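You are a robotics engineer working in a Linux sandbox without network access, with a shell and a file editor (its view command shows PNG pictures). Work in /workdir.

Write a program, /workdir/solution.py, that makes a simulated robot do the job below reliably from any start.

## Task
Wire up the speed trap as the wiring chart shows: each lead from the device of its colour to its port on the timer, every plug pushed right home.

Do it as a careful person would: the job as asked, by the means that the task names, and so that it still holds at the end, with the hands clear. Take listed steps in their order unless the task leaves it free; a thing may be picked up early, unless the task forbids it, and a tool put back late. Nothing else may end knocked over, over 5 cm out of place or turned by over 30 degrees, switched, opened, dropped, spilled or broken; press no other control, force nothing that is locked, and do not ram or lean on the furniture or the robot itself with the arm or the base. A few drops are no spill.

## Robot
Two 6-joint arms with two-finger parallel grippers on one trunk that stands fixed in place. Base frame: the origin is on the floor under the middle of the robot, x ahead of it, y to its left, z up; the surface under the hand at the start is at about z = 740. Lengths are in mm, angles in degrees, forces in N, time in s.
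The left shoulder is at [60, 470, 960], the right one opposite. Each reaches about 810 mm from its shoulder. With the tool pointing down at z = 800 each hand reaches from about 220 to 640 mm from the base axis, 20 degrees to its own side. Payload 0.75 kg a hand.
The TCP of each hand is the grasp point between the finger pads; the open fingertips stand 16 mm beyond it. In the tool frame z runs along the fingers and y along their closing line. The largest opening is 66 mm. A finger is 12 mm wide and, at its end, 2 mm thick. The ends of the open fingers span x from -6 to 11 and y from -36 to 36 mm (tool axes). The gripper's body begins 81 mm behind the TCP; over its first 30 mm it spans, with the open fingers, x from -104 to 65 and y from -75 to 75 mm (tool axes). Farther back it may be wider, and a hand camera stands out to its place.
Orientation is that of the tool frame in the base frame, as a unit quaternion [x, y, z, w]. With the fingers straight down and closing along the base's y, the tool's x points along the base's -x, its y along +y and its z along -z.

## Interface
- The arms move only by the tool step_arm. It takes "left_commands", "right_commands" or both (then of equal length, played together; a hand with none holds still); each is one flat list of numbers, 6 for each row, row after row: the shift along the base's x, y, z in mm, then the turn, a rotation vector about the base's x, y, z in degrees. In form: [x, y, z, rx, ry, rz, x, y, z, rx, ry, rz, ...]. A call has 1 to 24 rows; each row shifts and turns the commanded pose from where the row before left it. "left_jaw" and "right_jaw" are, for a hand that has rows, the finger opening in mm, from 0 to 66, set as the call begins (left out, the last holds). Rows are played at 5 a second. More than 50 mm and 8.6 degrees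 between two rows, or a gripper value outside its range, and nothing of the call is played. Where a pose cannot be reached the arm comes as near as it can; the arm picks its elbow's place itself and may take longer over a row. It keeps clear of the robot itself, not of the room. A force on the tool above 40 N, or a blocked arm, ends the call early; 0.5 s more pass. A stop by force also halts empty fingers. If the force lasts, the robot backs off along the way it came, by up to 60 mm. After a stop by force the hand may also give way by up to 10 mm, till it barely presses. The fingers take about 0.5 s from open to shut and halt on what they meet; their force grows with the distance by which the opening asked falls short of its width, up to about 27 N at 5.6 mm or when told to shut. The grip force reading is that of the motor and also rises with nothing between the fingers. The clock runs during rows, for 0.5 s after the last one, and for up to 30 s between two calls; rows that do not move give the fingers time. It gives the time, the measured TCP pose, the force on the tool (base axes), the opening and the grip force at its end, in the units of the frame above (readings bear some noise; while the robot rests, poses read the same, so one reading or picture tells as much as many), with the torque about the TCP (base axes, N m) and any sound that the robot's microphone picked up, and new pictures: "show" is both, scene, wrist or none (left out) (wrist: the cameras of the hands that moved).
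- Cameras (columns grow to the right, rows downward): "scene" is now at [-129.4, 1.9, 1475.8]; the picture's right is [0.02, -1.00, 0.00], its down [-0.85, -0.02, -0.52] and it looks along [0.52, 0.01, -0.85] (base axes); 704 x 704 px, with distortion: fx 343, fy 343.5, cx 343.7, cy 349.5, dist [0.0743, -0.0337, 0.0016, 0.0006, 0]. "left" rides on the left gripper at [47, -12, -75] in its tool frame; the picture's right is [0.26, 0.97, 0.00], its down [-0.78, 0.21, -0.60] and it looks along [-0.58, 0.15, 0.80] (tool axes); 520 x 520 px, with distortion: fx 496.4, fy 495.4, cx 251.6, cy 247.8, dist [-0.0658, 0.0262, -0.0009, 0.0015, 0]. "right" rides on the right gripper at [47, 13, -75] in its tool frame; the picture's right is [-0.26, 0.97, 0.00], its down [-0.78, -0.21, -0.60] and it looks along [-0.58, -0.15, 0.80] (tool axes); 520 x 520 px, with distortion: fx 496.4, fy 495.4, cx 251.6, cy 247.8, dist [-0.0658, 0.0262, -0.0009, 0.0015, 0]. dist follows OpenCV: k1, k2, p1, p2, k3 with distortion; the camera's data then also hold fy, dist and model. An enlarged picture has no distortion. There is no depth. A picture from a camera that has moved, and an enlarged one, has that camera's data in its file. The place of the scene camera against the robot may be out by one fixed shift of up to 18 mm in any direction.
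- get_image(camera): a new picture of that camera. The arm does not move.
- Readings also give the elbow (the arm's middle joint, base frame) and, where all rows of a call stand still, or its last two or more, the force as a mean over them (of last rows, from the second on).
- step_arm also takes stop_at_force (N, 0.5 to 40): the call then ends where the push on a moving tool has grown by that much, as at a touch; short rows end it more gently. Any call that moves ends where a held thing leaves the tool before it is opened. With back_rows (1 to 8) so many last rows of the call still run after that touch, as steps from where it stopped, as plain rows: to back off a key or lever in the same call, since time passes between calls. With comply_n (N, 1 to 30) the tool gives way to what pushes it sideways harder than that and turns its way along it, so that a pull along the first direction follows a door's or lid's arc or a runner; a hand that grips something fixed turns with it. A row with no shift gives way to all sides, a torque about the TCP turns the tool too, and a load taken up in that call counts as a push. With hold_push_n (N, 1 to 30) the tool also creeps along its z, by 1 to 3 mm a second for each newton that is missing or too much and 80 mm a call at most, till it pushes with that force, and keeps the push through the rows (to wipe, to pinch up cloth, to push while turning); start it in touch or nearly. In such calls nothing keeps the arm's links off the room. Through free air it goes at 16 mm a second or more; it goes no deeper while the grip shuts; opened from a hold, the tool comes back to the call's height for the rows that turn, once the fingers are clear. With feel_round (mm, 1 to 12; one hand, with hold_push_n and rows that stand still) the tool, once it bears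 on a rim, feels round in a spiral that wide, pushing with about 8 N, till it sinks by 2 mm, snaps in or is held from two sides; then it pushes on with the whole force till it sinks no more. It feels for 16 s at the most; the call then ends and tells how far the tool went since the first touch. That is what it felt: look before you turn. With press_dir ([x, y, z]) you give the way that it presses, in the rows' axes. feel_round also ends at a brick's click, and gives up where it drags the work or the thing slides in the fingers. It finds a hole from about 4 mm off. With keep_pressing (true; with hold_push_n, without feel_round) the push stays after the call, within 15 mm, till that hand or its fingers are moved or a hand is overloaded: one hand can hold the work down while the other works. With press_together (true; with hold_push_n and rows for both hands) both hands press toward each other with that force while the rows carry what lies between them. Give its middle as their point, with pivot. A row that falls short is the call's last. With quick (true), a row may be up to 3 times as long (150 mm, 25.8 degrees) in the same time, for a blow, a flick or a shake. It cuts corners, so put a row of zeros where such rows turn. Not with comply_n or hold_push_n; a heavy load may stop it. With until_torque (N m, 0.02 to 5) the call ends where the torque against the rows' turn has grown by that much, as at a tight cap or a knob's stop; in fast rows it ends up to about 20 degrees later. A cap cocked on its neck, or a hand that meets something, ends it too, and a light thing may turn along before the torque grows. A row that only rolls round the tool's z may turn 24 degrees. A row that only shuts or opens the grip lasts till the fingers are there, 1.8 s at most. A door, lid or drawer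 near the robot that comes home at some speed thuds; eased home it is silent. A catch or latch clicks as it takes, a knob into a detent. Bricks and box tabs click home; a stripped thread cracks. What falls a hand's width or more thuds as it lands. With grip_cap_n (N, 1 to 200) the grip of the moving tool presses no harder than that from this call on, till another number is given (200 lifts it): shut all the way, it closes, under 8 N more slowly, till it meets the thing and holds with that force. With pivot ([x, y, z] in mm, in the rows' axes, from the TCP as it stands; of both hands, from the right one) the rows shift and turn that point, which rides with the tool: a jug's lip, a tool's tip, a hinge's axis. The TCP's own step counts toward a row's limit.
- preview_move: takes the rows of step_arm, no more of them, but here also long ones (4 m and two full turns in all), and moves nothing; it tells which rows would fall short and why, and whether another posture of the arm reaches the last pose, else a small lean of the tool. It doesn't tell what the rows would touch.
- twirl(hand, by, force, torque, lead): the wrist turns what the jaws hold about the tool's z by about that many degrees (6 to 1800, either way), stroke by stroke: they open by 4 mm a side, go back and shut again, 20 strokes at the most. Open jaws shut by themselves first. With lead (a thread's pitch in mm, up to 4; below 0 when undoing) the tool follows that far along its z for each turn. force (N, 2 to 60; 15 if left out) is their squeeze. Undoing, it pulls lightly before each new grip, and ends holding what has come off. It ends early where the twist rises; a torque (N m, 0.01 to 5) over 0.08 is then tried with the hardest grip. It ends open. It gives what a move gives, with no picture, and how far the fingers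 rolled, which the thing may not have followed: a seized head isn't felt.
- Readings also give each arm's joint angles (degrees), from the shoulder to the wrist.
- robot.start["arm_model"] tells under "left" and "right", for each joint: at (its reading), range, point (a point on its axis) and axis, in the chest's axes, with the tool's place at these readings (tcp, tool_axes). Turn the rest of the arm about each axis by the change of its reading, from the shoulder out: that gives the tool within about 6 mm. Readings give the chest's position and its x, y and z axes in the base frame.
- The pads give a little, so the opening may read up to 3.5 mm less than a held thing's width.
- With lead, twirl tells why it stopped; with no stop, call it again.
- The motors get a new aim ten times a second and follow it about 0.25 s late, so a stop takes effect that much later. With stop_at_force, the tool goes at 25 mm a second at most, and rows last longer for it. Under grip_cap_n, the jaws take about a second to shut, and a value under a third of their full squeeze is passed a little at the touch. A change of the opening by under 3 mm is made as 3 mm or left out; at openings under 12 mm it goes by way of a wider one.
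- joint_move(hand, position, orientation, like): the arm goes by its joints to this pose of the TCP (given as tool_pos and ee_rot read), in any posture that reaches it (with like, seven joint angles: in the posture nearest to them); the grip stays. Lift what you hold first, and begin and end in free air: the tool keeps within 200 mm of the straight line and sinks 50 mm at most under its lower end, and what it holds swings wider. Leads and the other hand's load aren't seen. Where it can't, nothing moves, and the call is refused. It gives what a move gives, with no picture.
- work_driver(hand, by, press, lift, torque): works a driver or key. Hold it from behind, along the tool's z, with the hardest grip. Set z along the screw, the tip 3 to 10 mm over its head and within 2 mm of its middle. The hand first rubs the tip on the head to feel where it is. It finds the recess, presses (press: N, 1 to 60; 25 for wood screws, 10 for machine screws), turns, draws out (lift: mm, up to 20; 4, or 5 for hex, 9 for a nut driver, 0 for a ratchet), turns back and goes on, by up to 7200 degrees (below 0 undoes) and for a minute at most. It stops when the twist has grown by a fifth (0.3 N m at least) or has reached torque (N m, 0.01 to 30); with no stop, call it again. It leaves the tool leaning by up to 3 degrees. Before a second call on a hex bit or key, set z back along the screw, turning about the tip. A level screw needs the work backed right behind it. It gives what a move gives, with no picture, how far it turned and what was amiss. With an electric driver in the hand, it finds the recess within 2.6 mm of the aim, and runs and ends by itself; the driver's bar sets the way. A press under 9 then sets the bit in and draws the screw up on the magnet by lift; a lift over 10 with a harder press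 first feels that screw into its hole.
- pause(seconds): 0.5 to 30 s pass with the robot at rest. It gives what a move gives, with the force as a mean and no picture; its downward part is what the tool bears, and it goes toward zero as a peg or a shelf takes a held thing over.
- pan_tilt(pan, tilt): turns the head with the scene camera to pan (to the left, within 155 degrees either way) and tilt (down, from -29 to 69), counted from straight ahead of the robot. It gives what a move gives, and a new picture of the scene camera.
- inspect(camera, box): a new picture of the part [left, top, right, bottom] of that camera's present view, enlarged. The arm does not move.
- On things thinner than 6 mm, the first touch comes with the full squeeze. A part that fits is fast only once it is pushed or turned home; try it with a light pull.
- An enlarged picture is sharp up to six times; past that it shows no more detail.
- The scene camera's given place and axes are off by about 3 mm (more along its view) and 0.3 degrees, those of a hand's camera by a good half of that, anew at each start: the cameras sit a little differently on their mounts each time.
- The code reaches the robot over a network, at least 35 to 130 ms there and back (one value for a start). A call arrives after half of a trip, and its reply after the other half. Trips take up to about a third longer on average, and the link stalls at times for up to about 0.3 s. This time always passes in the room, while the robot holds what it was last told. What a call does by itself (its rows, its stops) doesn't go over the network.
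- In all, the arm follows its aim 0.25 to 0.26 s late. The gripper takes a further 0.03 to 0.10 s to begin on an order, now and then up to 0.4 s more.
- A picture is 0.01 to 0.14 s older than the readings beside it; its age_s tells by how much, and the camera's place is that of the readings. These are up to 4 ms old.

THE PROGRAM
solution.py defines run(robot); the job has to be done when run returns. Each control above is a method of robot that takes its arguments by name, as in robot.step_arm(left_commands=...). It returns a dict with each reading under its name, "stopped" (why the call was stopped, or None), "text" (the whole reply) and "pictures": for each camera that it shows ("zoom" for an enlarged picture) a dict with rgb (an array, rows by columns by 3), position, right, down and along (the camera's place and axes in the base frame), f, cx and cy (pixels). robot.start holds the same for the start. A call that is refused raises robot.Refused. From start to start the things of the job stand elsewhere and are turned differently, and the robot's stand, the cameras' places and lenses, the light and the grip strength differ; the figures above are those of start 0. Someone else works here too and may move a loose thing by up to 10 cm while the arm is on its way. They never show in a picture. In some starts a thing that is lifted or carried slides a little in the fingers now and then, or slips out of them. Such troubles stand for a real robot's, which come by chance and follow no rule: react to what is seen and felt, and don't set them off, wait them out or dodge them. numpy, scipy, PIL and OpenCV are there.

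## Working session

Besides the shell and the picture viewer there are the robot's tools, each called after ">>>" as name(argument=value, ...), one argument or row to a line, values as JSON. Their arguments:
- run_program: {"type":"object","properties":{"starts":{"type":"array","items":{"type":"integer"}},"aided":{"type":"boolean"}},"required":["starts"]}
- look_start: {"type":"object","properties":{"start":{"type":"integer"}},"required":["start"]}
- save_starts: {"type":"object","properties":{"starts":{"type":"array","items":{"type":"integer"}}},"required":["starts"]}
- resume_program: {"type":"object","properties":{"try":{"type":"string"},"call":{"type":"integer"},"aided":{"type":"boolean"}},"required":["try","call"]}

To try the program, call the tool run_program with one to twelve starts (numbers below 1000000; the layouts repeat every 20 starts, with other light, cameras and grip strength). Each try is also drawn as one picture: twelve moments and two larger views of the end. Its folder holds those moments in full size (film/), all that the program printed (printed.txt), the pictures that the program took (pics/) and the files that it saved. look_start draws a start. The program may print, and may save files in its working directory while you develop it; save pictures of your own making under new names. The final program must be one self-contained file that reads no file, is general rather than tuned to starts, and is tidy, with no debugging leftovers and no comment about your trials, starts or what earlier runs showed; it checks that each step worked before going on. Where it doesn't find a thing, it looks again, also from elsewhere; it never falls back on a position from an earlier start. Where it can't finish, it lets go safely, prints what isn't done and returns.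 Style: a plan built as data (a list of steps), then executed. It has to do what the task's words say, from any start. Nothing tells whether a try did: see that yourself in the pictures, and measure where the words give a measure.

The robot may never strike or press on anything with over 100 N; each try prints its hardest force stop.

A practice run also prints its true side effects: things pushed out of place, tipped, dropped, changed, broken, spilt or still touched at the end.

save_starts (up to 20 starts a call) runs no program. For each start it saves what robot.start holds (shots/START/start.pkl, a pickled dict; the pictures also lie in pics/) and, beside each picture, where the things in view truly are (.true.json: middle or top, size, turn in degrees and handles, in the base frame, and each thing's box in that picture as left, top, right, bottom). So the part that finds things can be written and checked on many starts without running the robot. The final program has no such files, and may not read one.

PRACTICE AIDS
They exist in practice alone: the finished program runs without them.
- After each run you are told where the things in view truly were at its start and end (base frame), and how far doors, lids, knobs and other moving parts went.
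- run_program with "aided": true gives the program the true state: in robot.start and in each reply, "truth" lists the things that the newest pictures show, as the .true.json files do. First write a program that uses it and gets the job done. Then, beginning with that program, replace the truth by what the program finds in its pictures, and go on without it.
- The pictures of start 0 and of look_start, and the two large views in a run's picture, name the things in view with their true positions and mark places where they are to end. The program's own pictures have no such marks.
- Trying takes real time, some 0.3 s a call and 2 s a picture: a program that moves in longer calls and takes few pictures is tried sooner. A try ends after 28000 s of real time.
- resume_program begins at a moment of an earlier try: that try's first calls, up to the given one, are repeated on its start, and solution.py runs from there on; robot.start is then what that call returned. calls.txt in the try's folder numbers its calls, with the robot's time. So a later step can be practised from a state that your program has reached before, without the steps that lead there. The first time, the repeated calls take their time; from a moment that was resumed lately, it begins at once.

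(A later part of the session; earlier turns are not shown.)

View /workdir/tmp/a.png

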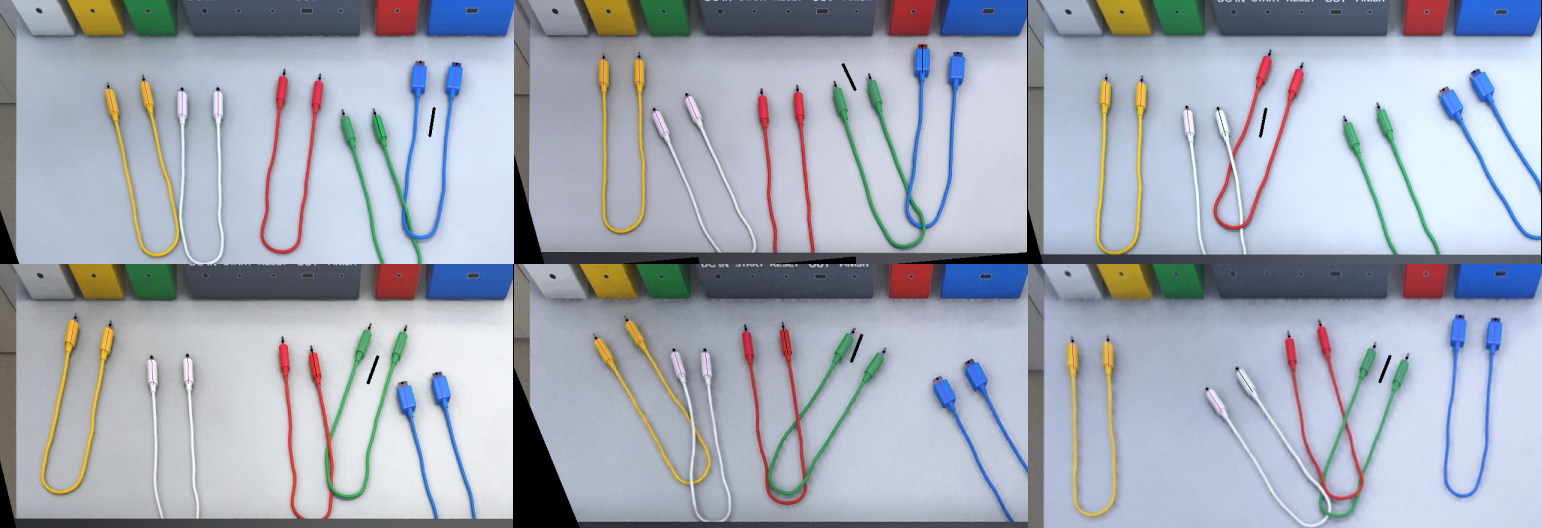

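```bash
cd /workdir && wc -l src/*.py && cat build.sh
```

```text
  103 src/a_head.py
   89 src/b_view.py
  177 src/c_panel.py
   79 src/d_locate.py
  163 src/e_plug.py
  264 src/f_arm.py
  232 src/g_table.py
  190 src/h_hand.py
  125 src/i_order.py
  414 src/j_job.py
   52 src/k_run.py
 1888 total
#!/bin/bash
# build.sh [clean]: dev/core.py always; solution.py with the trace unless "clean"
cd /workdir; cat src/*.py > dev/core.py
if [ "$1" = clean ]; then cp dev/core.py solution.py; else cat dev/core.py dev/trace.py > solution.py; fi
```

```bash
cd /workdir && cat src/i_order.py src/j_job.py src/k_run.py
```

```text
# ---------------------------------------------------------------- the order of work

def cord_course(panel, ends):
    """Roughly where the halves of a lead come to lie between plugs at two poses: in a V toward the robot."""
    tails = np.array([slid(end, -TAIL).p for end in ends])
    spread = (tails[0] - tails[1]) @ panel.left / 2
    bend = tails.mean(0) - panel.inward * math.sqrt(max(HALF_CORD ** 2 - spread ** 2, 0))
    t = np.linspace(0, 1, 30)[:, None]
    return [np.vstack([np.linspace(end.p, tail, 6), (1 - t) ** 2 * tail + 2 * t * (1 - t) * slid(end, -TAIL - 35).p + t ** 2 * bend])
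            for end, tail in zip(ends, tails)]


def nearest_pass(cords, pose, back, front):
    """How near cords pass, seen from above, to a stretch of a pose's own x axis."""
    x, y, _ = pose.local(np.vstack(cords)).T
    return np.hypot(x - np.clip(x, back, front), y).min()


def covering(cords, pose):
    """How likely it is that these cords come to lie on a loose plug."""
    return float(np.clip((24 - nearest_pass(cords, pose, -28, 12)) / 10, 0, 1))


def overlaps(table, loose):
    """For each two leads with all their plugs loose, their crossings from the plugs on: (upper, lower, point)."""
    plugs = {colour: [plug for plug in loose.values() if plug.colour == colour] for colour in KIND}
    found = {}
    for plug in loose.values():
        for colour, point in table.crossings(plug):
            four = plugs[colour] + plugs[plug.colour]
            if len(four) == 4:
                way = np.linalg.norm(point - np.mean([each.pose.p for each in four], 0))
                found.setdefault(frozenset((colour, plug.colour)), []).append((way, colour, plug.colour, point))
    return [[crossing[1:] for crossing in sorted(pair, key=lambda crossing: crossing[0])] for pair in found.values()]


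def nearest_pose(table, plug, point):
    return min([plug.pose] + table.cord(plug), key=lambda pose: np.linalg.norm(pose.p - point))


def hook(table, loose):
    """A lead that runs over another and then under it is hooked into it. It comes free when its plug is
    laid between the other's two halves. Returns that plug's port and place, or None if there is no hook."""
    for crossings in overlaps(table, loose):
        (upper, lower, first), (last_upper, _, last) = crossings[0], crossings[-1]
        if upper != last_upper:
            port = min((port for port in loose if port.colour == upper),
                       key=lambda port: np.linalg.norm(nearest_pose(table, loose[port], first).p - first))
            middle, halves = middle_of(loose[port].pose), [plug for plug in loose.values() if plug.colour == lower]
            beside = [nearest_pose(table, half, middle) for half in halves]
            if beside[0].local(middle)[1] * beside[1].local(middle)[1] > 0:
                way = unit(np.mean([pose.p for pose in beside], 0) - last)
                return port, level_pose(last + way * np.linalg.norm(loose[port].pose.p - last), heading(way))
    return None


class Forecast:
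    """What the cords will do as the loose plugs go to their ports.

    A cord that is laid over a loose plug keeps the fingers from it. A plug whose cord lies under
    another lead drags that lead along when it is carried across it, and so does a plug that is
    carried far while the other end of its own lead is still loose.
    """

    def __init__(self, panel, table, loose):
        self.panel, self.table, self.loose = panel, table, loose
        self.stacked = {crossings[-1][:2] for crossings in overlaps(table, loose)}
        self.hindrance = lru_cache(maxsize=None)(self.hindrance)

    def cords(self, colour, done):
        """The halves of a lead that hang from ports, once these further ports have their plugs."""
        ports = self.panel.ends(colour)
        lying = [port in self.loose and port not in done for port in ports]
        course = cord_course(self.panel, [self.loose[port].pose if free else port.frame for port, free in zip(ports, lying)])
        return [half for half, free in zip(course, lying) if not free]

    def beyond(self, port, pose):
        """How far the plug for a port is carried on after it has crossed a pose; 0 if it does not cross."""
        start, end, at = (self.panel.across(each) for each in (self.loose[port].pose, port.frame, pose))
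        return abs(end - at) * (min(start, end) < at < max(start, end))

    def hindrance(self, port, colour, done):
        """What one lead, of which the done ends are plugged in by then, adds to the risk of a move."""
        plug, cords = self.loose[port], self.cords(colour, done)
        lying = [self.loose[end].pose for end in self.panel.ends(colour) if end in self.loose and end not in done]
        risk = 3 * covering(cords, plug.pose) if cords else 0.0
        if colour == port.colour:
            way = abs(self.panel.across(plug.pose) - self.panel.across(port.frame))
            partners = [pose for pose in lying if pose is not plug.pose]
            return risk + sum(max(way - 60, 0) / 70 + 8 * (self.beyond(port, pose) > 0) for pose in partners)
        if lying and (colour, port.colour) in self.stacked:
            risk += 1.5 + 8 * any(self.beyond(port, pose) for pose in lying)
        if not cords:
            return risk + min(burden(self.table, plug, self.table.layers[colour] > 0.75) / 5, 5)
        ends = lying + [end.frame for end in self.panel.ends(colour) if end in done or end not in self.loose]
        if nearest_pass(cords, plug.pose, -TAIL - HALF_CORD, -TAIL) < 10:
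            risk += max(self.beyond(port, end) for end in ends) / (30 if lying else 80)
        if lying:
            risk += 1.0 if abs(self.panel.across(ends[0]) - self.panel.across(ends[1])) > 120 else 0.1
        return risk

    def order(self):
        """The ports of the loose plugs in the order of least risk."""
        leads = {colour: frozenset(self.panel.ends(colour)) for colour in KIND}

        @lru_cache(maxsize=None)
        def rest(done):
            ways = []
            for port in self.loose:
                if port not in done:
                    risk, order = rest(done | {port})
                    risk += sum(self.hindrance(port, colour, done & ends) for colour, ends in leads.items())
                    ways.append((risk, (port, *order)))
            return min(ways, key=lambda way: way[0], default=(0.0, ()))

        return list(rest(frozenset())[1])

    def before(self, port, order):
        """All the ways in which cords will hang until it is this port's turn, and the loops of finished leads by then."""
        earlier = [other for other in takewhile(lambda other: other is not port, order) if other in self.loose]
        cords = [half for count, other in enumerate(earlier, 1) for half in self.cords(other.colour, earlier[:count])]
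        leads = [self.cords(colour, earlier) for colour in KIND if colour != port.colour]
        return cords, [np.vstack([halves[0], halves[1][::-1]]) for halves in leads if len(halves) == 2]


# ---------------------------------------------------------------- the job

@dataclass
class Stance:
    """How a hand holds a plug: the fingers' lean, and the roll about the pin at the port."""
    arm: Arm
    tilt: float
    roll: float = 0.0
    cost: float = 0.0


# Leans and rolls, each with its drawback.
TILTS = {18: 0.0, 12: 0.8, 25: 1.0, 32: 2.5, 6: 3.0}
RELAY_TILTS = {**TILTS, 0: 3.5, 42: 5.0, -10: 5.0}
ROLLS = {0: 0.0, 10: 2.0, 20: 4.0}
HEAD_TURNS = ((0, 58), (12, 54), (-12, 54), (0, 48))
COVERED = 16.0
HOME_GAP = 0.8
DRAG_HEIGHT, PULL = 7.0, 55.0
MOVES_PER_PORT = 9


class Job:
    """What is known of the table, and the things that can be done on it."""

    def __init__(self, robot):
        self.robot = robot
        self.arms = [Arm(robot, "left"), Arm(robot, "right")]
        self.wide = self.panel = self.table = None
        self.surveyed = False
        self.loose = {}  # port: the lying plug that is meant for it
        self.gaps = {}  # port with a plug in it: how far that stands out, None while it is hidden
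        self.vouched = {}  # port whose plug a hand camera saw home: what the head camera made of it
        self.seen_closely, self.mistaken = [], []
        self.order = []  # the ports in the order in which they are to get their plugs
        self.setbacks, self.chance = 0, np.random.default_rng(0)
        self.port_stances = lru_cache(maxsize=None)(self.port_stances)

    def other(self, arm):
        return self.arms[arm is self.arms[0]]

    def park(self):
        for arm in self.arms:
            arm.park()

    def is_home(self, port):
        gap = self.gaps.get(port, math.inf)
        return port in self.vouched if gap is None else gap < HOME_GAP + self.vouched.get(port, 0.0)

    def touched(self):
        self.surveyed, self.seen_closely, self.mistaken = False, [], []

    # -- looking

    def scene_zoom(self, point, half=62):
        middle = np.clip(self.wide.pixels(point), half, self.wide.size - half)
        box = [int(value) for value in np.r_[middle - half, middle + half]]
        return View(self.robot.inspect(camera="scene", box=box)["pictures"]["zoom"])

    def find_ports(self):
        self.park()
        if self.setbacks:
            pan, tilt = HEAD_TURNS[(self.setbacks - 1) % len(HEAD_TURNS)]
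            self.robot.pan_tilt(pan=pan, tilt=tilt)
        self.wide = View(self.robot.get_image(camera="scene")["pictures"]["scene"])
        left, right = rough_row(self.wide)
        views = [self.scene_zoom(left + share * (right - left)) for share in (0.17, 0.5, 0.83)]
        self.panel = find_panel(views, left, right)

    def calibrate(self, arm):
        panel = self.panel
        end = panel.span[arm.sign > 0] - arm.sign * 60
        for back, height, yaw in ((190, 130, 0), (150, 100, 20), (220, 160, -15)):
            place = Pose(panel.frame.place([-back, end, height]), tool_axes(panel.yaw - arm.sign * yaw, 22))
            if arm.ease(place) > 0 and arm.look_from(place, panel)[1] >= 4:
                return arm.park()
        raise Setback(f"the {arm.side} hand's camera does not find the devices")

    def survey(self):
        """Maps the table, sees which ports hold plugs, and finds the plugs for the others."""
        if self.surveyed:
            return
        self.park()
        panel = self.panel
        low, high = panel.span[0] - 110, panel.span[1] + 45
        views = [self.scene_zoom(panel.frame.place([-125, low + share * (high - low), 0])) for share in (0.18, 0.5, 0.82)]
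        self.table = TableMap(views, panel, (-290, low), (0, high))
        for port in panel.ports.values():
            self.survey_port(port, most_central(views, port.frame.p))
        self.loose = {}
        for colour in KIND:
            ports = [port for port in panel.ends(colour) if port not in self.gaps]
            if ports:
                self.share_out(ports, self.lying_plugs(colour)[:len(ports)])
        self.surveyed = True

    def survey_port(self, port, view):
        empty = locate_port(view, port.frame, port.kind, 1.5)[1] > 0.35
        gap = None if empty and port not in self.gaps else plug_gap([view], port)
        if gap is not None or (port in self.gaps and not empty):
            self.gaps[port] = gap
        else:
            self.forget(port)

    def forget(self, port):
        self.gaps.pop(port, None)
        self.vouched.pop(port, None)

    def lying_plugs(self, colour):
        close = [plug for plug in self.seen_closely if plug.colour == colour]
        known = close + [plug for plug in self.mistaken if plug.colour == colour]
        return close + [plug for plug in self.table.plugs(colour, FAINT_MERIT)
                        if all(apart(plug.pose, other.pose) > 10 for other in known)]

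    def share_out(self, ports, plugs):
        """Each plug is meant for the port on its own side, so that the lead gets no twist."""
        if len(plugs) == 1:
            ports = sorted(ports, key=lambda port: np.linalg.norm(port.frame.p - plugs[0].pose.p))
        left = np.cross(UP, sum(plug.pose.R[:, 0] for plug in plugs) + 0.5 * self.panel.inward)
        self.loose.update(zip(ports, sorted(plugs, key=lambda plug: -plug.pose.p @ left)))

    def close_map(self, arm, place, middle, reach):
        """The table round a point, as a hand's camera shows it from a place."""
        view, spot = arm.look_from(place, self.panel)[0], self.panel.frame.local(middle)[:2]
        return TableMap([view], self.panel, spot - reach, spot + reach, finger_hulls(arm.pose, WIDE))

    def search(self, colour):
        """Looks over the table with the hands' cameras for a plug that the head camera does not show."""
        panel, known = self.panel, [plug for plug in self.loose.values() if plug.colour == colour]
        self.surveyed = False
        for back in (70, 170, 260):
            for y in np.arange(panel.span[0] - 50, panel.span[1] + 50, 90):
                middle = panel.frame.place([-back, y, 0])
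                arm = self.arms[int(middle[1] < 0)]
                places = (arm.facing(middle, tool_axes(panel.yaw, tilt), 240) for tilt in (-25, -10, 5, 20))
                place = next((place for place in places if arm.ease(place) > 0 and hand_is_clear(panel, place, WIDE)
                              and np.linalg.norm(place.p[:2]) > 250), None)
                if place:
                    self.other(arm).park()
                    for plug in self.close_map(arm, place, middle, 110).plugs(colour):
                        if all(apart(plug.pose, other.pose) > 10 for other in known):
                            return self.seen_closely.append(plug)
        raise Setback(f"a {colour} plug is not to be found")

    def find_again(self, table, plug):
        """The pose of a plug in a map that is made from close by."""
        seen = next((seen for seen in table.plugs(plug.colour) if apart(seen.pose, plug.pose) < 15), None)
        if seen is None:
            guesses = [plug.pose @ level_pose([x, y, 0], 0) for x in (-3, 3) for y in (-3, 3)]
            seen = find_plug(table.views, plug.colour, guesses, LYING_DOUBT, table.covers)
        self.surveyed = False
        if seen.body_clearness < 0.25:
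            self.mistaken.append(plug)
            raise Setback(f"the {plug.colour} plug is not where it was seen")
        if seen.pose.R[:, 0] @ plug.pose.R[:, 0] < 0.85:
            self.seen_closely = [seen] + [other for other in self.seen_closely if other is not plug]
            raise Setback(f"the {plug.colour} plug points another way than it seemed")
        return lying_flat(seen.pose, self.panel)

    # -- choosing

    def whim(self):
        """A random drawback, so that a choice that has failed is not simply made again."""
        return self.chance.uniform(0, 4 * self.setbacks)

    def obstacles(self, plug):
        return self.table.obstacles(plug, {port.colour for port in self.gaps})

    def port_stances(self, port):
        """The ways in which a hand reaches a port, the easiest first."""
        found = []
< truncated lines 297-307 >
... tool, width) and fingers_miss(self.gaps, tool, width)
                and arm.ease(tool.shifted(CARRY_HEIGHT * UP), tool) > margin)

    def hover_place(self, arm, plug, grip, tool):
        """A place over a plug from which the hand sees it, turned as it will take it."""
        if not grip.remote:
            tool = tool.shifted(middle_of(plug.pose) - tool.place(FINGERTIP) - AXIS_HEIGHT * UP)
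        places = (backed_off(tool, distance, 16) for distance in (62, 100, 130))
        return next((place for place in places if hand_is_clear(self.panel, place, WIDE) and arm.ease(place) > -3), None)

    def takes(self, plug, stances, choice):
        """The pairs of a stance and a grip with which a plug can be taken, the best first."""
        for stance, grip in sorted(product(stances, choice), key=lambda pair: pair[0].cost + pair[1].cost + self.whim()):
            tool = plug.pose @ grip.hold(stance.tilt).inverse()
            if self.can_take(stance.arm, tool, grip.opening) and self.hover_place(stance.arm, plug, grip, tool):
                yield stance, grip

    def direct_take(self, port, tolerance):
        """How the plug for a port can go there in one move, if it is free and within one hand's reach."""
        plug = self.loose[port]
        obstacles = self.obstacles(plug)
        tolerance -= burden(self.table, plug, obstacles)
        choice = [grip for grip in grips(self.table, plug, obstacles) if grip.firm and grip.cost < tolerance]
        for stance, grip in self.takes(plug, self.port_stances(port), choice):
            if hand_is_clear(self.panel, tool_at_port(port, grip.hold(stance.tilt), stance.roll, PIN[port.kind])):
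                return stance, grip
        return None

    def watch_place(self, watcher, port):
        for (yaw, tilt), distance in product(((68, 37), (60, 35), (76, 37), (52, 32)), range(310, 520, 30)):
            place = watcher.facing(port.frame.p, tool_axes(self.panel.yaw - watcher.sign * yaw, tilt), distance)
            if watcher.ease(place) > 0:
                return place
        raise Setback(f"the {watcher.side} hand finds no place from which to watch {port.name}")

    def spots(self, port, plug, cords, loops, dragged):
        """Places on the table for a plug as (drawback, pose), the best first: bare, near, where none of
        these cords will lie, on the same side of these loops as its partner, and turned as its cord likes."""
        table, panel = self.table, self.panel
        obstacles = self.obstacles(plug)
        to_come = blurred(np.max([table.stroke(cord, 6) for cord in cords], 0), 5) if cords else 0 * obstacles
        taken = np.max([obstacles, to_come, ~table.shown], 0).astype(np.float32)
        points = table.points[::6, ::6]
        x, y, _ = np.moveaxis(panel.frame.local(points), -1, 0)
        way, ground = np.linalg.norm(points - plug.pose.p, axis=-1), blurred(obstacles, 6)
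        crossed = np.mean([sampled(ground, table.index(middle_of(plug.pose) + share * (points - plug.pose.p)))
                           for share in np.linspace(0, 1, 12)], 0)
        cost = way * (0.4 + crossed * (4 if dragged else 1.5)) + 0.15 * np.maximum(-x - 110, 0)
        partner = panel.partner(port)
        partner_pose = self.loose[partner].pose if partner in self.loose else slid(partner.frame, -20)
        side = np.sign(panel.across(port.frame) - panel.across(partner.frame))
        cost += 1.5 * np.clip(15 - side * (y - panel.across(partner_pose)), 0, 40)
        for loop in loops:
            inside = table.area(loop)
            cost += 40 * np.abs(inside[::6, ::6] - table.under(inside, partner_pose, (-BODY_MIDDLE,) * 2, (0, 0)))
        cost[(x > -42) | (x < -200) | (y > panel.span[1]) | (way < 14) | (way > (90 if dragged else 500))] = math.inf
        present, found = wrapped(heading(plug.pose.R[:, 0]) - panel.yaw), []
        root = slid(table.cord(plug)[:16][-1], -30).p
        onward = points - root
        liked = present + np.degrees(np.arctan2(onward[..., 1], onward[..., 0])) - heading(plug.pose.p - root)
        for yaw in range(-60, 61, 15):
            if abs(wrapped(yaw - present)) <= 125:
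                u, v = kernel_axes(56, yaw)
                room = ((u > -34) & (u < 16) & (v < THICKNESS[port.kind] / 2 + 9)) + 0.06 * ((u < 26) & (v < 28))
                total = cost + cv2.filter2D(taken, -1, room)[::6, ::6] + 0.6 * np.abs(wrapped(yaw - liked))
                total += 0.3 * abs(yaw) + 5 * self.whim()
                found += [(value, point, yaw) for value, point in zip(total.ravel(), points.reshape(-1, 3)) if value < math.inf]
        return ((value, level_pose(point, panel.yaw + yaw)) for value, point, yaw in sorted(found, key=lambda spot: spot[0]))

    def within_reach(self, port, spot):
        """Whether a plug that is laid down there, and springs round a little, can go to its port in one move."""
        lies = [slid(slid(spot, -TAIL) @ level_pose([0, 0, 0], swing), TAIL) for swing in (-14, 14)]
        return any(all(self.can_take(arm, pose @ usual_hold(tilt).inverse(), 28, 4) for pose in lies)
                   for arm, tilt in {(stance.arm, stance.tilt) for stance in self.port_stances(port)})

    def free_spot(self, port, plug, arm, hold, dragged=False):
        """Where this hand best lays a plug down; if it can, where one move will take it to its port."""
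        cords, loops = Forecast(self.panel, self.table, self.loose).before(port, self.order)
        least, best = math.inf, None
        for cost, spot in islice(self.spots(port, plug, cords, loops, dragged), 4000):
            if cost > least:
                break
            if self.can_take(arm, spot @ hold.inverse(), 28, 3):
                cost += 0 if self.within_reach(port, spot) else 25 if dragged or cords else 150
                if cost < least:
                    least, best = cost, spot
        if best is None:
            raise Setback(f"there is no free place for the {plug.colour} plug")
        return best

    # -- doing

    def pick(self, plug, stance, grip):
        """Shuts the fingers on a lying plug. Returns how it sits in the tool's frame."""
        arm, hold = stance.arm, grip.hold(stance.tilt)
        table = self.close_map(arm, self.hover_place(arm, plug, grip, plug.pose @ hold.inverse()), middle_of(plug.pose), 70)
        lying = plug.pose if grip.remote else self.find_again(table, plug)
        tool = (lying @ hold.inverse()).shifted((lying @ grip.place).R[:, 1] * (grip.gaps[0] - grip.gaps[1]) / 2)
        arm.play([STILL], jaw=grip.opening)
        arm.go(tool.shifted(50 * UP), tool.shifted(24 * UP), speed=15)
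        arm.go(tool.shifted(15 * UP), speed=5, trust=0.6)
        self.touched()
        arm.go(tool.shifted(-1.0 * UP), speed=4, trust=0.0, stop_at_force=25)
        arm.relax()
        arm.play([STILL] * 4, jaw=0)
        if not arm.holds:
            raise Setback(f"the {arm.side} hand has missed the {plug.colour} plug")
        return hold.shifted((arm.pose.local((lying @ grip.place).p) - (hold @ grip.place).p) * [1, 0, 1])

    def lay_down(self, arm, tool, height):
        """Carries what a hand holds at a height over the table to where the tool has this pose."""
        arm.go(arm.pose.shifted(max(tool.p[2] + height - arm.pose.p[2], 1.0) * UP), speed=15, trust=0.0)
        arm.go(tool.shifted(height * UP), tool.shifted(min(height, 15) * UP), speed=6 if height < 15 else 20)
        arm.go(tool.shifted(1.5 * UP), speed=5, trust=0.0, stop_at_force=25)
        arm.relax(jaw=arm.width + 11)
        arm.shift(-60 * arm.pose.R[:, 2], 15)

    def relay(self, port, spot=None):
        """Moves the plug for a port to this spot or a good one on the table. From under a cord it is dragged out."""
        plug = self.loose[port]
        obstacles = self.obstacles(plug)
        stances = [Stance(arm, tilt, cost=cost + 0.5 * (arm.sign * plug.pose.p[1] < 0))
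                   for arm in self.arms for tilt, cost in RELAY_TILTS.items()]
        for stance, grip in self.takes(plug, stances, grips(self.table, plug, obstacles)):
            hold = grip.hold(stance.tilt)
            dragged = not spot and (grip.thickness < THICKNESS[port.kind] or grip.cost + burden(self.table, plug, obstacles) > COVERED)
            if grip.remote:
                goal = plug.pose.shifted(-PULL * nearest_pose(self.table, plug, (plug.pose @ grip.place).p).R[:, 0])
            else:
                goal = spot or self.free_spot(port, plug, stance.arm, hold, dragged)
            if self.can_take(stance.arm, goal @ hold.inverse(), grip.opening, -3):
                self.pick(plug, stance, grip)
                height = DRAG_HEIGHT if dragged else min(16 + apart(goal, plug.pose) / 2, CARRY_HEIGHT - AXIS_HEIGHT)
                return self.lay_down(stance.arm, goal @ hold.inverse(), height)
        raise Setback(f"no hand can take the {plug.colour} plug")

    def unhook(self):
        """Frees the loose leads that are hooked into each other."""
        for _ in range(len(CHART)):
            self.survey()
            move = hook(self.table, self.loose)
            if move is None:
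                return
            self.relay(*move)

    def put_back(self, port, stance):
        """Takes the held plug away from its port and lays it on the table."""
        arm, hold = stance.arm, usual_hold(stance.tilt)
        arm.shift(-25 * self.panel.inward, 5)
        below = Plug(port.colour, lying_flat(slid(port.frame, -70), self.panel), None)
        self.lay_down(arm, self.free_spot(port, below, arm, hold) @ hold.inverse(), CARRY_HEIGHT - AXIS_HEIGHT)

    def plug_in(self, port, stance, grip):
        arm, watcher = stance.arm, self.other(stance.arm)
        place = self.watch_place(watcher, port)
        insertion = Insertion(self.panel, port, arm, watcher, self.pick(self.loose[port], stance, grip), stance.roll)
        check_hold(arm, port.kind)
        arm.go(arm.pose.shifted((CARRY_HEIGHT - AXIS_HEIGHT) * UP), speed=15, trust=0.0)
        try:
            arm.go(insertion.tool_at(-45).shifted(30 * UP), insertion.tool_at(-26), speed=20)
            check_hold(arm, port.kind)
            watcher.look_from(place, self.panel)
            insertion.insert()
        except Setback:
            watcher.park()
            if arm.holds:
                self.put_back(port, stance)
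            raise
        self.gaps[port] = None
        insertion.drive_home()
        insertion.let_go()

    def reseat(self, port):
        """Looks closely at a plug that may not be home. Pushes it again, or else takes it out."""
        stance = self.port_stances(port)[0]
        insertion = Insertion(self.panel, port, stance.arm, self.other(stance.arm), None, stance.roll)
        gap = insertion.look_closely(stance.tilt)
        if gap is not None and gap < HOME_GAP:
            self.vouched[port] = max(self.gaps[port] or 0.0, 0.0)
            return
        self.touched()
        if gap is not None:
            insertion.push_again(stance.tilt, gap)
            gap = insertion.look_closely(stance.tilt)
        if gap is None:
            self.forget(port)
        elif gap > HOME_GAP:
            insertion.pull_out(stance.tilt, gap)
            self.forget(port)
            self.put_back(port, stance)

    def wire(self, port):
        """Gets a plug home in this port. Plugs that its cord would cover are first moved aside."""
        relays, cleared = 0, {port}
        self.order = self.order[self.order.index(port):]
        for _ in range(MOVES_PER_PORT):
            self.survey()
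            if self.is_home(port):
                return
            if port in self.gaps:
                self.reseat(port)
                continue
            if port not in self.loose:
                self.search(port.colour)
                continue
            take = self.direct_take(port, COVERED * 2 ** max(relays - 1, 0))
            if take is None:
                relays += 1
                self.relay(port)
                continue
            cords = Forecast(self.panel, self.table, self.loose).cords(port.colour, [port])
            in_the_way = [other for other, plug in self.loose.items()
                          if other not in cleared and covering(cords, plug.pose) > 0.4]
            if in_the_way and self.setbacks < 2:
                cleared.add(in_the_way[0])
                self.relay(in_the_way[0])
            else:
                self.plug_in(port, *take)
        raise Setback(f"the plug for {port.name} is not home after {MOVES_PER_PORT} moves")

    def withdraw(self):
        """Puts down what a hand holds, lifts the hands clear and parks them."""
        self.surveyed = False
        for arm in self.arms if self.panel else ():
            ahead, _, height = self.panel.frame.local(arm.pose.place(FINGERTIP))
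            if arm.holds and ahead < -40 and height > 8:
                arm.shift((4 - height) * UP, 5, stop_at_force=25)
            if height < 75:
                arm.relax(jaw=max(arm.width + 10, 22) if arm.width < 20 else None)
                arm.shift(-60 * arm.pose.R[:, 2], 15)
        self.park()


# ---------------------------------------------------------------- the plan

ROUNDS = 4


@dataclass
class Step:
    title: str
    action: Callable
    tries: int


def setup_plan(job):
    return [Step("find the ports", job.find_ports, 1 + len(HEAD_TURNS)),
            *(Step(f"calibrate the {arm.side} arm", partial(job.calibrate, arm), 2) for arm in job.arms),
            Step("survey the table", job.survey, 2)]


def wiring_plan(job):
    """A step for each port whose plug is not home, and a last look at all of them."""
    waiting = [port for port in job.panel.ports.values() if not job.is_home(port)]
    order = [port for port in waiting if port in job.gaps] + Forecast(job.panel, job.table, job.loose).order()
    job.order = order + [port for port in waiting if port not in order]
    steps = [Step(f"plug the {port.colour} lead into {port.name}", partial(job.wire, port), 4) for port in job.order]
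    return steps and steps + [Step("check all the ports", job.survey, 2)]


def perform(job, step):
    """Tries a step until it has worked. Tells whether it has."""
    for setbacks in range(step.tries):
        job.setbacks = setbacks
        try:
            step.action()
            return True
        except (Setback, job.robot.Refused) as trouble:
            print(f"Setback in '{step.title}': {trouble}")
            job.withdraw()
    return False


def run(robot):
    job = Job(robot)
    if not all(perform(job, step) for step in setup_plan(job)):
        print("Not done: no lead is plugged in.")
        return
    perform(job, Step("unhook the leads", job.unhook, 3))
    for _ in range(ROUNDS):
        for step in wiring_plan(job):
            perform(job, step)
    job.withdraw()
    undone = [f"{port.colour} lead in {port.name}" for port in job.panel.ports.values() if not job.is_home(port)]
    print(f"Not done: {', '.join(undone)}." if undone else "All ten plugs are home.")
```

```bash
cd /workdir && cat src/a_head.py src/g_table.py; sed -n 168,184p src/j_job.py
```

```text
"""Wires up the speed trap: each lead from the device of its colour to its port on the timer.

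The head camera finds the ports and the plugs. One hand takes a plug; its own camera and that of
the other hand, which watches from the side, guide the pin into the port and show when it is home.
Lengths are in mm, angles in degrees, forces in N.
"""
import math
from dataclasses import dataclass, field
from functools import lru_cache, partial
from itertools import islice, product, takewhile
from typing import Callable

import cv2
import numpy as np
from scipy import ndimage
from scipy.optimize import least_squares
from scipy.spatial.transform import Rotation

# The wiring chart: colour of the lead, its device, its port on the timer, kind of plug.
CHART = [
    ("white", "POWER", "timer DC IN", "barrel"),
    ("green", "START", "timer START", "jack"),
    ("yellow", "RESET", "timer RESET", "jack"),
    ("blue", "DISPLAY", "timer OUT", "flat"),
    ("red", "FINISH", "timer FINISH", "jack"),
]
KIND = {colour: kind for colour, _, _, kind in CHART}
HUES = {"yellow": 49, "green": 138, "blue": 217, "red": 358}

# Sizes of the kit. The timer's ports run from left to right in the order of the chart's rows.
TABLE_Z = 740.0
PORT_HEIGHT = 34.0
TIMER_PITCH = 42.0
HOLE = {"jack": (2.3, 2.3), "barrel": (3.3, 3.3), "flat": (6.55, 2.8)}
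RING_WIDTH = 0.75

UP = np.array([0.0, 0.0, 1.0])


class Setback(Exception):
    """A step did not work out."""


# ---------------------------------------------------------------- geometry

def turn(vector):
    return Rotation.from_rotvec(np.radians(vector)).as_matrix()


def turn_of(matrix):
    return np.degrees(Rotation.from_matrix(matrix).as_rotvec())


def unit(vector):
    vector = np.asarray(vector, float)
    return vector / np.linalg.norm(vector, axis=-1, keepdims=True)


def squared_up(matrix):
    u, _, vt = np.linalg.svd(np.asarray(matrix, float))
    return u @ vt


def heading(vector):
    return math.degrees(math.atan2(vector[1], vector[0]))


def wrapped(angle):
    return (angle + 180.0) % 360.0 - 180.0


@dataclass
class Pose:
    p: np.ndarray
    R: np.ndarray

    def __matmul__(self, other):
        return Pose(self.p + self.R @ other.p, self.R @ other.R)

    def inverse(self):
        return Pose(-self.R.T @ self.p, self.R.T)

    def place(self, points):
        return np.asarray(points, float) @ self.R.T + self.p

    def local(self, points):
        return (np.asarray(points, float) - self.p) @ self.R

    def shifted(self, shift):
        return Pose(self.p + shift, self.R)

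    def nudged(self, change):
        """Shifted by change[:3] and turned about its own origin by change[3:], in the outer axes."""
        return Pose(self.p + change[:3], turn(change[3:]) @ self.R)

    def change_to(self, other):
        return np.r_[other.p - self.p, turn_of(other.R @ self.R.T)]


def level_pose(point, yaw):
    return Pose(np.array(point, float), turn([0, 0, yaw]))


# ---------------------------------------------------------------- what lies on the table

BODY_MIDDLE, TAIL = 14.0, 38.0
HALF_CORD, CORD_STEP = 182.0, 5.0
CLEAR_MERIT, FAINT_MERIT = 0.42, 0.2
LYING_DOUBT = (2.5, 1.5, 0.7, 1, 1, 4)
CORD_CEILING = (60, 100, 150), (38, 26, 10)  # so far from the devices, a plugged cord hangs at most so high


def middle_of(pose):
    return pose.place([-BODY_MIDDLE, 0, 0])


def slid(pose, distance):
    return pose.shifted(distance * pose.R[:, 0])


def apart(one, other):
    return np.linalg.norm(middle_of(one) - middle_of(other))


def lying_flat(pose, panel):
    return level_pose(np.r_[pose.p[:2], panel.table + AXIS_HEIGHT], heading(pose.R[:, 0]))


def kernel_axes(reach, yaw):
    """For each pixel of a square kernel, how far it lies along a heading and how far beside it."""
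    down, right = np.mgrid[-reach:reach + 1, -reach:reach + 1]
    cos, sin = math.cos(math.radians(yaw)), math.sin(math.radians(yaw))
    return -down * cos - right * sin, np.abs(down * sin - right * cos)


def plug_kernels(kind, yaw):
    """Weights round a lying plug's middle: for the colour of its body and cord, and for its dark pin."""
    u, v = kernel_axes(32, yaw)
    half, pin = THICKNESS[kind] / 2, HOLE[kind][0]

    def box(u0, u1, v0, v1):
        inside = ((u >= u0) & (u <= u1) & (v >= v0) & (v <= v1)).astype(np.float32)
        return inside / inside.sum()

    body = box(-13, 13, 0, half - 1) - 0.6 * box(-13, 13, half + 2.5, half + 5.5)
    body += 0.3 * box(-28, -17, 0, 2) - 0.3 * box(19, 27, 0, half) - 0.2 * box(-27, -20, 6, 9)
    return body, box(17, 23, 0, pin - 1) - box(19, 28, pin + 2, pin + 5)


def opened(image, size, operation=cv2.MORPH_OPEN):
    return cv2.morphologyEx(image, operation, cv2.getStructuringElement(cv2.MORPH_ELLIPSE, (size, size)))


def table_layers(rgb, shown):
    """Masks of each lead's colour and of dark things. White is what stands out brighter than the table."""
    layers = {colour: colour_mask(rgb, colour) & shown for colour in HUES}
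    bare = shown & colour_mask(rgb, "white")
    grey = blurred(rgb.mean(-1), 0.7) + 1
    nearest = ndimage.distance_transform_edt(~bare, return_distances=False, return_indices=True)
    filled = grey[tuple(nearest)]
    ground = blurred(opened(opened(filled, 17), 61, cv2.MORPH_CLOSE), 4)
    bright = np.clip((filled / ground - 1.02) / 0.06, 0, 1)
    ridge = np.clip((grey / opened(grey, 7) - 1.1) / 0.06, 0, 1) * (grey > 0.9 * ground)
    layers["white"] = bare * np.maximum(bright, ridge)
    layers["dark"] = shown & (grey < 0.66 * ground)
    return layers


class TableMap:
    """The table from above at one pixel a mm, as some views show it."""

    def __init__(self, views, panel, near, far, covers=()):
        """near and far are opposite corners of the part that is mapped, in the panel's frame."""
        self.views, self.panel, self.covers = views, panel, covers
        self.corner = np.array([min(far[0], -4), far[1], AXIS_HEIGHT])
        height, width = (max(int(value), 1) for value in self.corner[:2] - near)
        self.points = grid(panel.frame.place(self.corner), -panel.left, -panel.inward, width, height)
        self.layers = {name: np.zeros((height, width), np.float32) for name in (*KIND, "dark")}
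        best = np.zeros((height, width))
        for view in views:
            pixels = view.pixels(self.points)
            inset = np.minimum(pixels, view.size - 1 - pixels).min(-1)
            for corners in covers:
                inset *= Hull(view, corners).clearance(pixels.reshape(-1, 2)).reshape(inset.shape) > 6
            for name, layer in table_layers(sampled(view.rgb, pixels), inset > 1).items():
                self.layers[name][inset > best] = layer[inset > best]
            best = np.maximum(best, inset)
        self.shown = best > 1
        self.thick = {colour: blurred(self.layers[colour], 1.2) for colour in KIND}
        self.cord = lru_cache(maxsize=None)(self.cord)

    def index(self, points):
        return (self.corner[:2] - self.panel.frame.local(points)[..., :2])[..., ::-1]

    def under(self, layer, pose, along, across):
        """A layer's values in a box of a pose's own x and y, at one pixel a mm."""
        x, y = np.meshgrid(np.arange(along[0], along[1] + 0.5), np.arange(across[0], across[1] + 0.5), indexing="ij")
        return sampled(np.asarray(layer, np.float32), self.index(pose.place(np.stack([x, y, 0 * x], -1))))

    def stroke(self, points, width):
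        """A layer that holds one line through these points."""
        layer = np.zeros(self.shown.shape, np.float32)
        return cv2.polylines(layer, [np.rint(self.index(points)).astype(np.int32)], False, 1.0, round(width))

    def area(self, outline):
        """A layer that is set within this outline."""
        return cv2.fillPoly(np.zeros(self.shown.shape, np.float32), [np.rint(self.index(outline)).astype(np.int32)], 1.0)

    def candidates(self, colour):
        yaws, scores = np.arange(0, 360, 10), []
        for yaw in yaws:
            body, pin = plug_kernels(KIND[colour], yaw)
            scores.append(cv2.filter2D(self.layers[colour], -1, body, borderType=cv2.BORDER_CONSTANT))
            if colour == "white":
                scores[-1] *= 0.7
                scores[-1] += 0.6 * cv2.filter2D(self.layers["dark"], -1, pin, borderType=cv2.BORDER_CONSTANT)
        scores = np.array(scores)
        for score, column, row in peaks(blurred(scores.max(0), 0.6), 0.5, 13)[:5]:
            yield score, self.points[row, column], self.panel.yaw + yaws[np.argmax(scores[:, row, column])]

    def plugs(self, colour, least=CLEAR_MERIT):
        """The plugs of this colour that lie on the table, the clearest first."""
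        fits, found = [], []
        for score, spot, yaw in self.candidates(colour):
            guesses = [slid(level_pose(spot, yaw + swing), BODY_MIDDLE - 2.5) for swing in (-5, 5, 175, 185)]
            plug = find_plug([most_central(self.views, spot)], colour, guesses, LYING_DOUBT, self.covers)
            fits.append((score * plug.clearness, plug))
        for merit, plug in sorted(fits, key=lambda fit: -fit[0]):
            if merit > least and all(apart(plug.pose, other.pose) > 10 for other in found):
                found.append(Plug(colour, lying_flat(plug.pose, self.panel), plug.support))
        return found

    def cord(self, plug):
        """Poses along the half of a lead that begins at this plug. It may pass under other leads."""
        hiding = np.max([self.layers[colour] for colour in KIND] + [~self.shown], 0)
        support = np.minimum(blurred(np.maximum(self.layers[plug.colour], 0.45 * hiding), 1.3), 0.85)
        swings, yaw = np.array([0, 3, -3, 8, -8, 15, -15, 24, -24]), heading(plug.pose.R[:, 0])
        courses = np.array([[np.r_[plug.pose.place([-TAIL, y, 0]), yaw]] for y in (-2, -1, 0, 1, 2)])
        costs = np.zeros(len(courses))
        for _ in range(round((HALF_CORD + 30) / CORD_STEP)):
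            parents, swing = np.repeat(np.arange(len(courses)), len(swings)), np.tile(swings, len(courses))
            yaws = np.radians(courses[parents, -1, 3] + swing)
            ends = courses[parents, -1] + np.c_[-CORD_STEP * np.c_[np.cos(yaws), np.sin(yaws)], 0 * yaws, swing]
            costs = costs[parents] + np.abs(swing) / 60 + (swing / 50) ** 2 - sampled(support, self.index(ends[None, :, :3]))[0]
            order = np.argsort(costs)
            kept = order[np.sort(np.unique(np.rint(ends[order] / [1.5, 1.5, 1, 8]), axis=0, return_index=True)[1])[:150]]
            courses, costs = np.concatenate([courses[parents[kept]], ends[kept, None]], 1), costs[kept]
        seen = np.flatnonzero(sampled(self.thick[plug.colour], self.index(courses[:1, :, :3]))[0] > 0.6)
        return [level_pose(step[:3], step[3]) for step in courses[0, :max(seen, default=0) + 1]]

    def crossings(self, plug):
        """Where other leads lie on a plug's cord, as pairs of their colour and a point."""
        return [(colour, pose.p) for pose in self.cord(plug) for colour in KIND if colour != plug.colour
                and self.under(self.thick[colour], pose, (0, CORD_STEP), (0, 0)).max() > 0.6]

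    def obstacles(self, plug, raised):
        """Where other things than this plug may be. Cords of the raised colours hang from ports, so
        each of their pixels may stand for a place nearer to the camera."""
        masks = {colour: (self.layers[colour] > 0.75).astype(np.float32) for colour in KIND}
        masks[plug.colour] *= 1 - self.stroke(plug.pose.place([[-2, 0, 0], [-TAIL, 0, 0]]), THICKNESS[KIND[plug.colour]] + 7)
        masks[plug.colour] *= 1 - self.stroke([pose.p for pose in self.cord(plug)], 8)
        found = np.max(list(masks.values()), 0)
        if raised:
            hanging, eye = np.max([masks[colour] for colour in raised], 0), self.views[0].pose.p
            ceiling = np.interp(-self.panel.frame.local(self.points)[..., 0], *CORD_CEILING) - AXIS_HEIGHT
            drop = eye[2] - self.points[0, 0, 2]
            for lift in range(4, 33, 4):
                behind = eye + (self.points + lift * UP - eye) * drop / (drop - lift)
                found = np.maximum(found, sampled(hanging, self.index(behind)) * (lift <= ceiling))
        return blurred(found, 1.0)


@dataclass
class Grip:
    """Where the fingertips close, in the plug's frame; how thick it is there; their gaps to its two sides."""
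    place: Pose
    thickness: float
    gaps: tuple
    cost: float
    firm: bool

    @property
    def opening(self):
        return self.thickness + sum(self.gaps)

    @property
    def remote(self):
        """Whether it is so far along the cord that the plug only follows a pull."""
        return np.linalg.norm(self.place.p) > 62

    def hold(self, tilt):
        return usual_hold(tilt, 0.0) @ self.place.inverse()


# Places along the body, counted back from its front, and gaps beside it, each with its drawback.
FIRM_GRIPS = {18: 0.0, 15.5: 1.0, 20.5: 1.0, 13: 3.0, 23: 3.0}
FRONT_GRIPS = {10: 4.0, 7: 5.0, 4: 7.0}
GAPS = {6.5: 0.0, 5: 0.7, 3.8: 2.0, 2.8: 4.0}
RELIEF_THICKNESS, CORD_THICKNESS = 7.0, 5.0


def grips(table, plug, obstacles):
    """The ways to take a plug or its cord, those first for which the least is in the fingers' way."""
    body = THICKNESS[KIND[plug.colour]]
    places = [(slid(plug.pose, -back), body, cost, back in FIRM_GRIPS) for back, cost in {**FIRM_GRIPS, **FRONT_GRIPS}.items()]
    places.append((slid(plug.pose, -34), RELIEF_THICKNESS, 6.0, False))
    places += [(pose @ level_pose([0, 0, 0], swing), CORD_THICKNESS + abs(swing) / 5, 10 + 2 * index + abs(swing) / 8, False)
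               for index, pose in enumerate(table.cord(plug)[2:30:2]) for swing in (0, -30, 30)]
    places += [(pose @ level_pose([0, 0, 0], 180), thickness, cost + 4, False) for pose, thickness, cost, _ in places]
    found, y = [], np.arange(-25, 26)
    for pose, thickness, cost, firm in places:
        half, clutter = thickness / 2, table.under(obstacles, pose, (-7, 5), (-25, 25)).sum(0)
        sides = [min((price + clutter[(side * y > half) & (side * y < half + gap + 2.5)].sum(), gap)
                     for gap, price in GAPS.items()) for side in (1, -1)]
        cost += sides[0][0] + sides[1][0] + 0.5 * clutter[np.abs(y) <= half].sum()
        found.append(Grip(plug.pose.inverse() @ pose, thickness, (sides[0][1], sides[1][1]), float(cost), firm))
    return sorted(found, key=lambda grip: grip.cost)


def burden(table, plug, layer):
    """How much of a layer lies on the front of a plug, where it would be lifted along to the port.
    The pin mirrors the devices, so the strips beside it count in its stead."""
    kind = KIND[plug.colour]
    half, pin = THICKNESS[kind] / 2, HOLE[kind][0] + 1.5
    boxes = [((-22, 0), (-half, half)), ((2, PIN[kind]), (pin, pin + 3)), ((2, PIN[kind]), (-pin - 3, -pin))]
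    return 0.5 * float(sum(table.under(layer, plug.pose, *box).sum() for box in boxes))


def plug_gap(views, port, covers=()):
    """How far the plug in a port stands out from its home, or None if no plug is seen there."""
    guesses = [slid(port.frame, -gap) for gap in (0, 3, 6)]
    plug = find_plug(views, port.colour, guesses, (1.5, 0.5, 0.5, 1, 2, 2), covers, port.frame)
    return -port.frame.local(plug.pose.p)[0] if plug.body_clearness > 0.35 else None



    def port_stances(self, port):
        """The ways in which a hand reaches a port, the easiest first."""
        found = []
        for arm, tilt, roll in product(self.arms, TILTS, [0] if port.kind == "flat" else ROLLS):
            near, home = (tool_at_port(port, usual_hold(tilt), -arm.sign * roll, depth) for depth in (-45, PIN[port.kind]))
            ease = arm.ease(near.shifted(30 * UP), home.shifted(3 * self.panel.inward))
            if ease > 0 and hand_is_clear(self.panel, home):
                found.append(Stance(arm, tilt, -arm.sign * roll, TILTS[tilt] + ROLLS[roll] + 0.15 * max(20 - ease, 0)))
        if not found:
            raise Setback(f"neither hand reaches {port.name}")
        return sorted(found, key=lambda stance: stance.cost)

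    def can_take(self, arm, tool, width, margin=0.0):
        return (hand_is_clear(self.panel, tool, width) and fingers_miss(self.gaps, tool, width)
                and arm.ease(tool.shifted(CARRY_HEIGHT * UP), tool) > margin)
```

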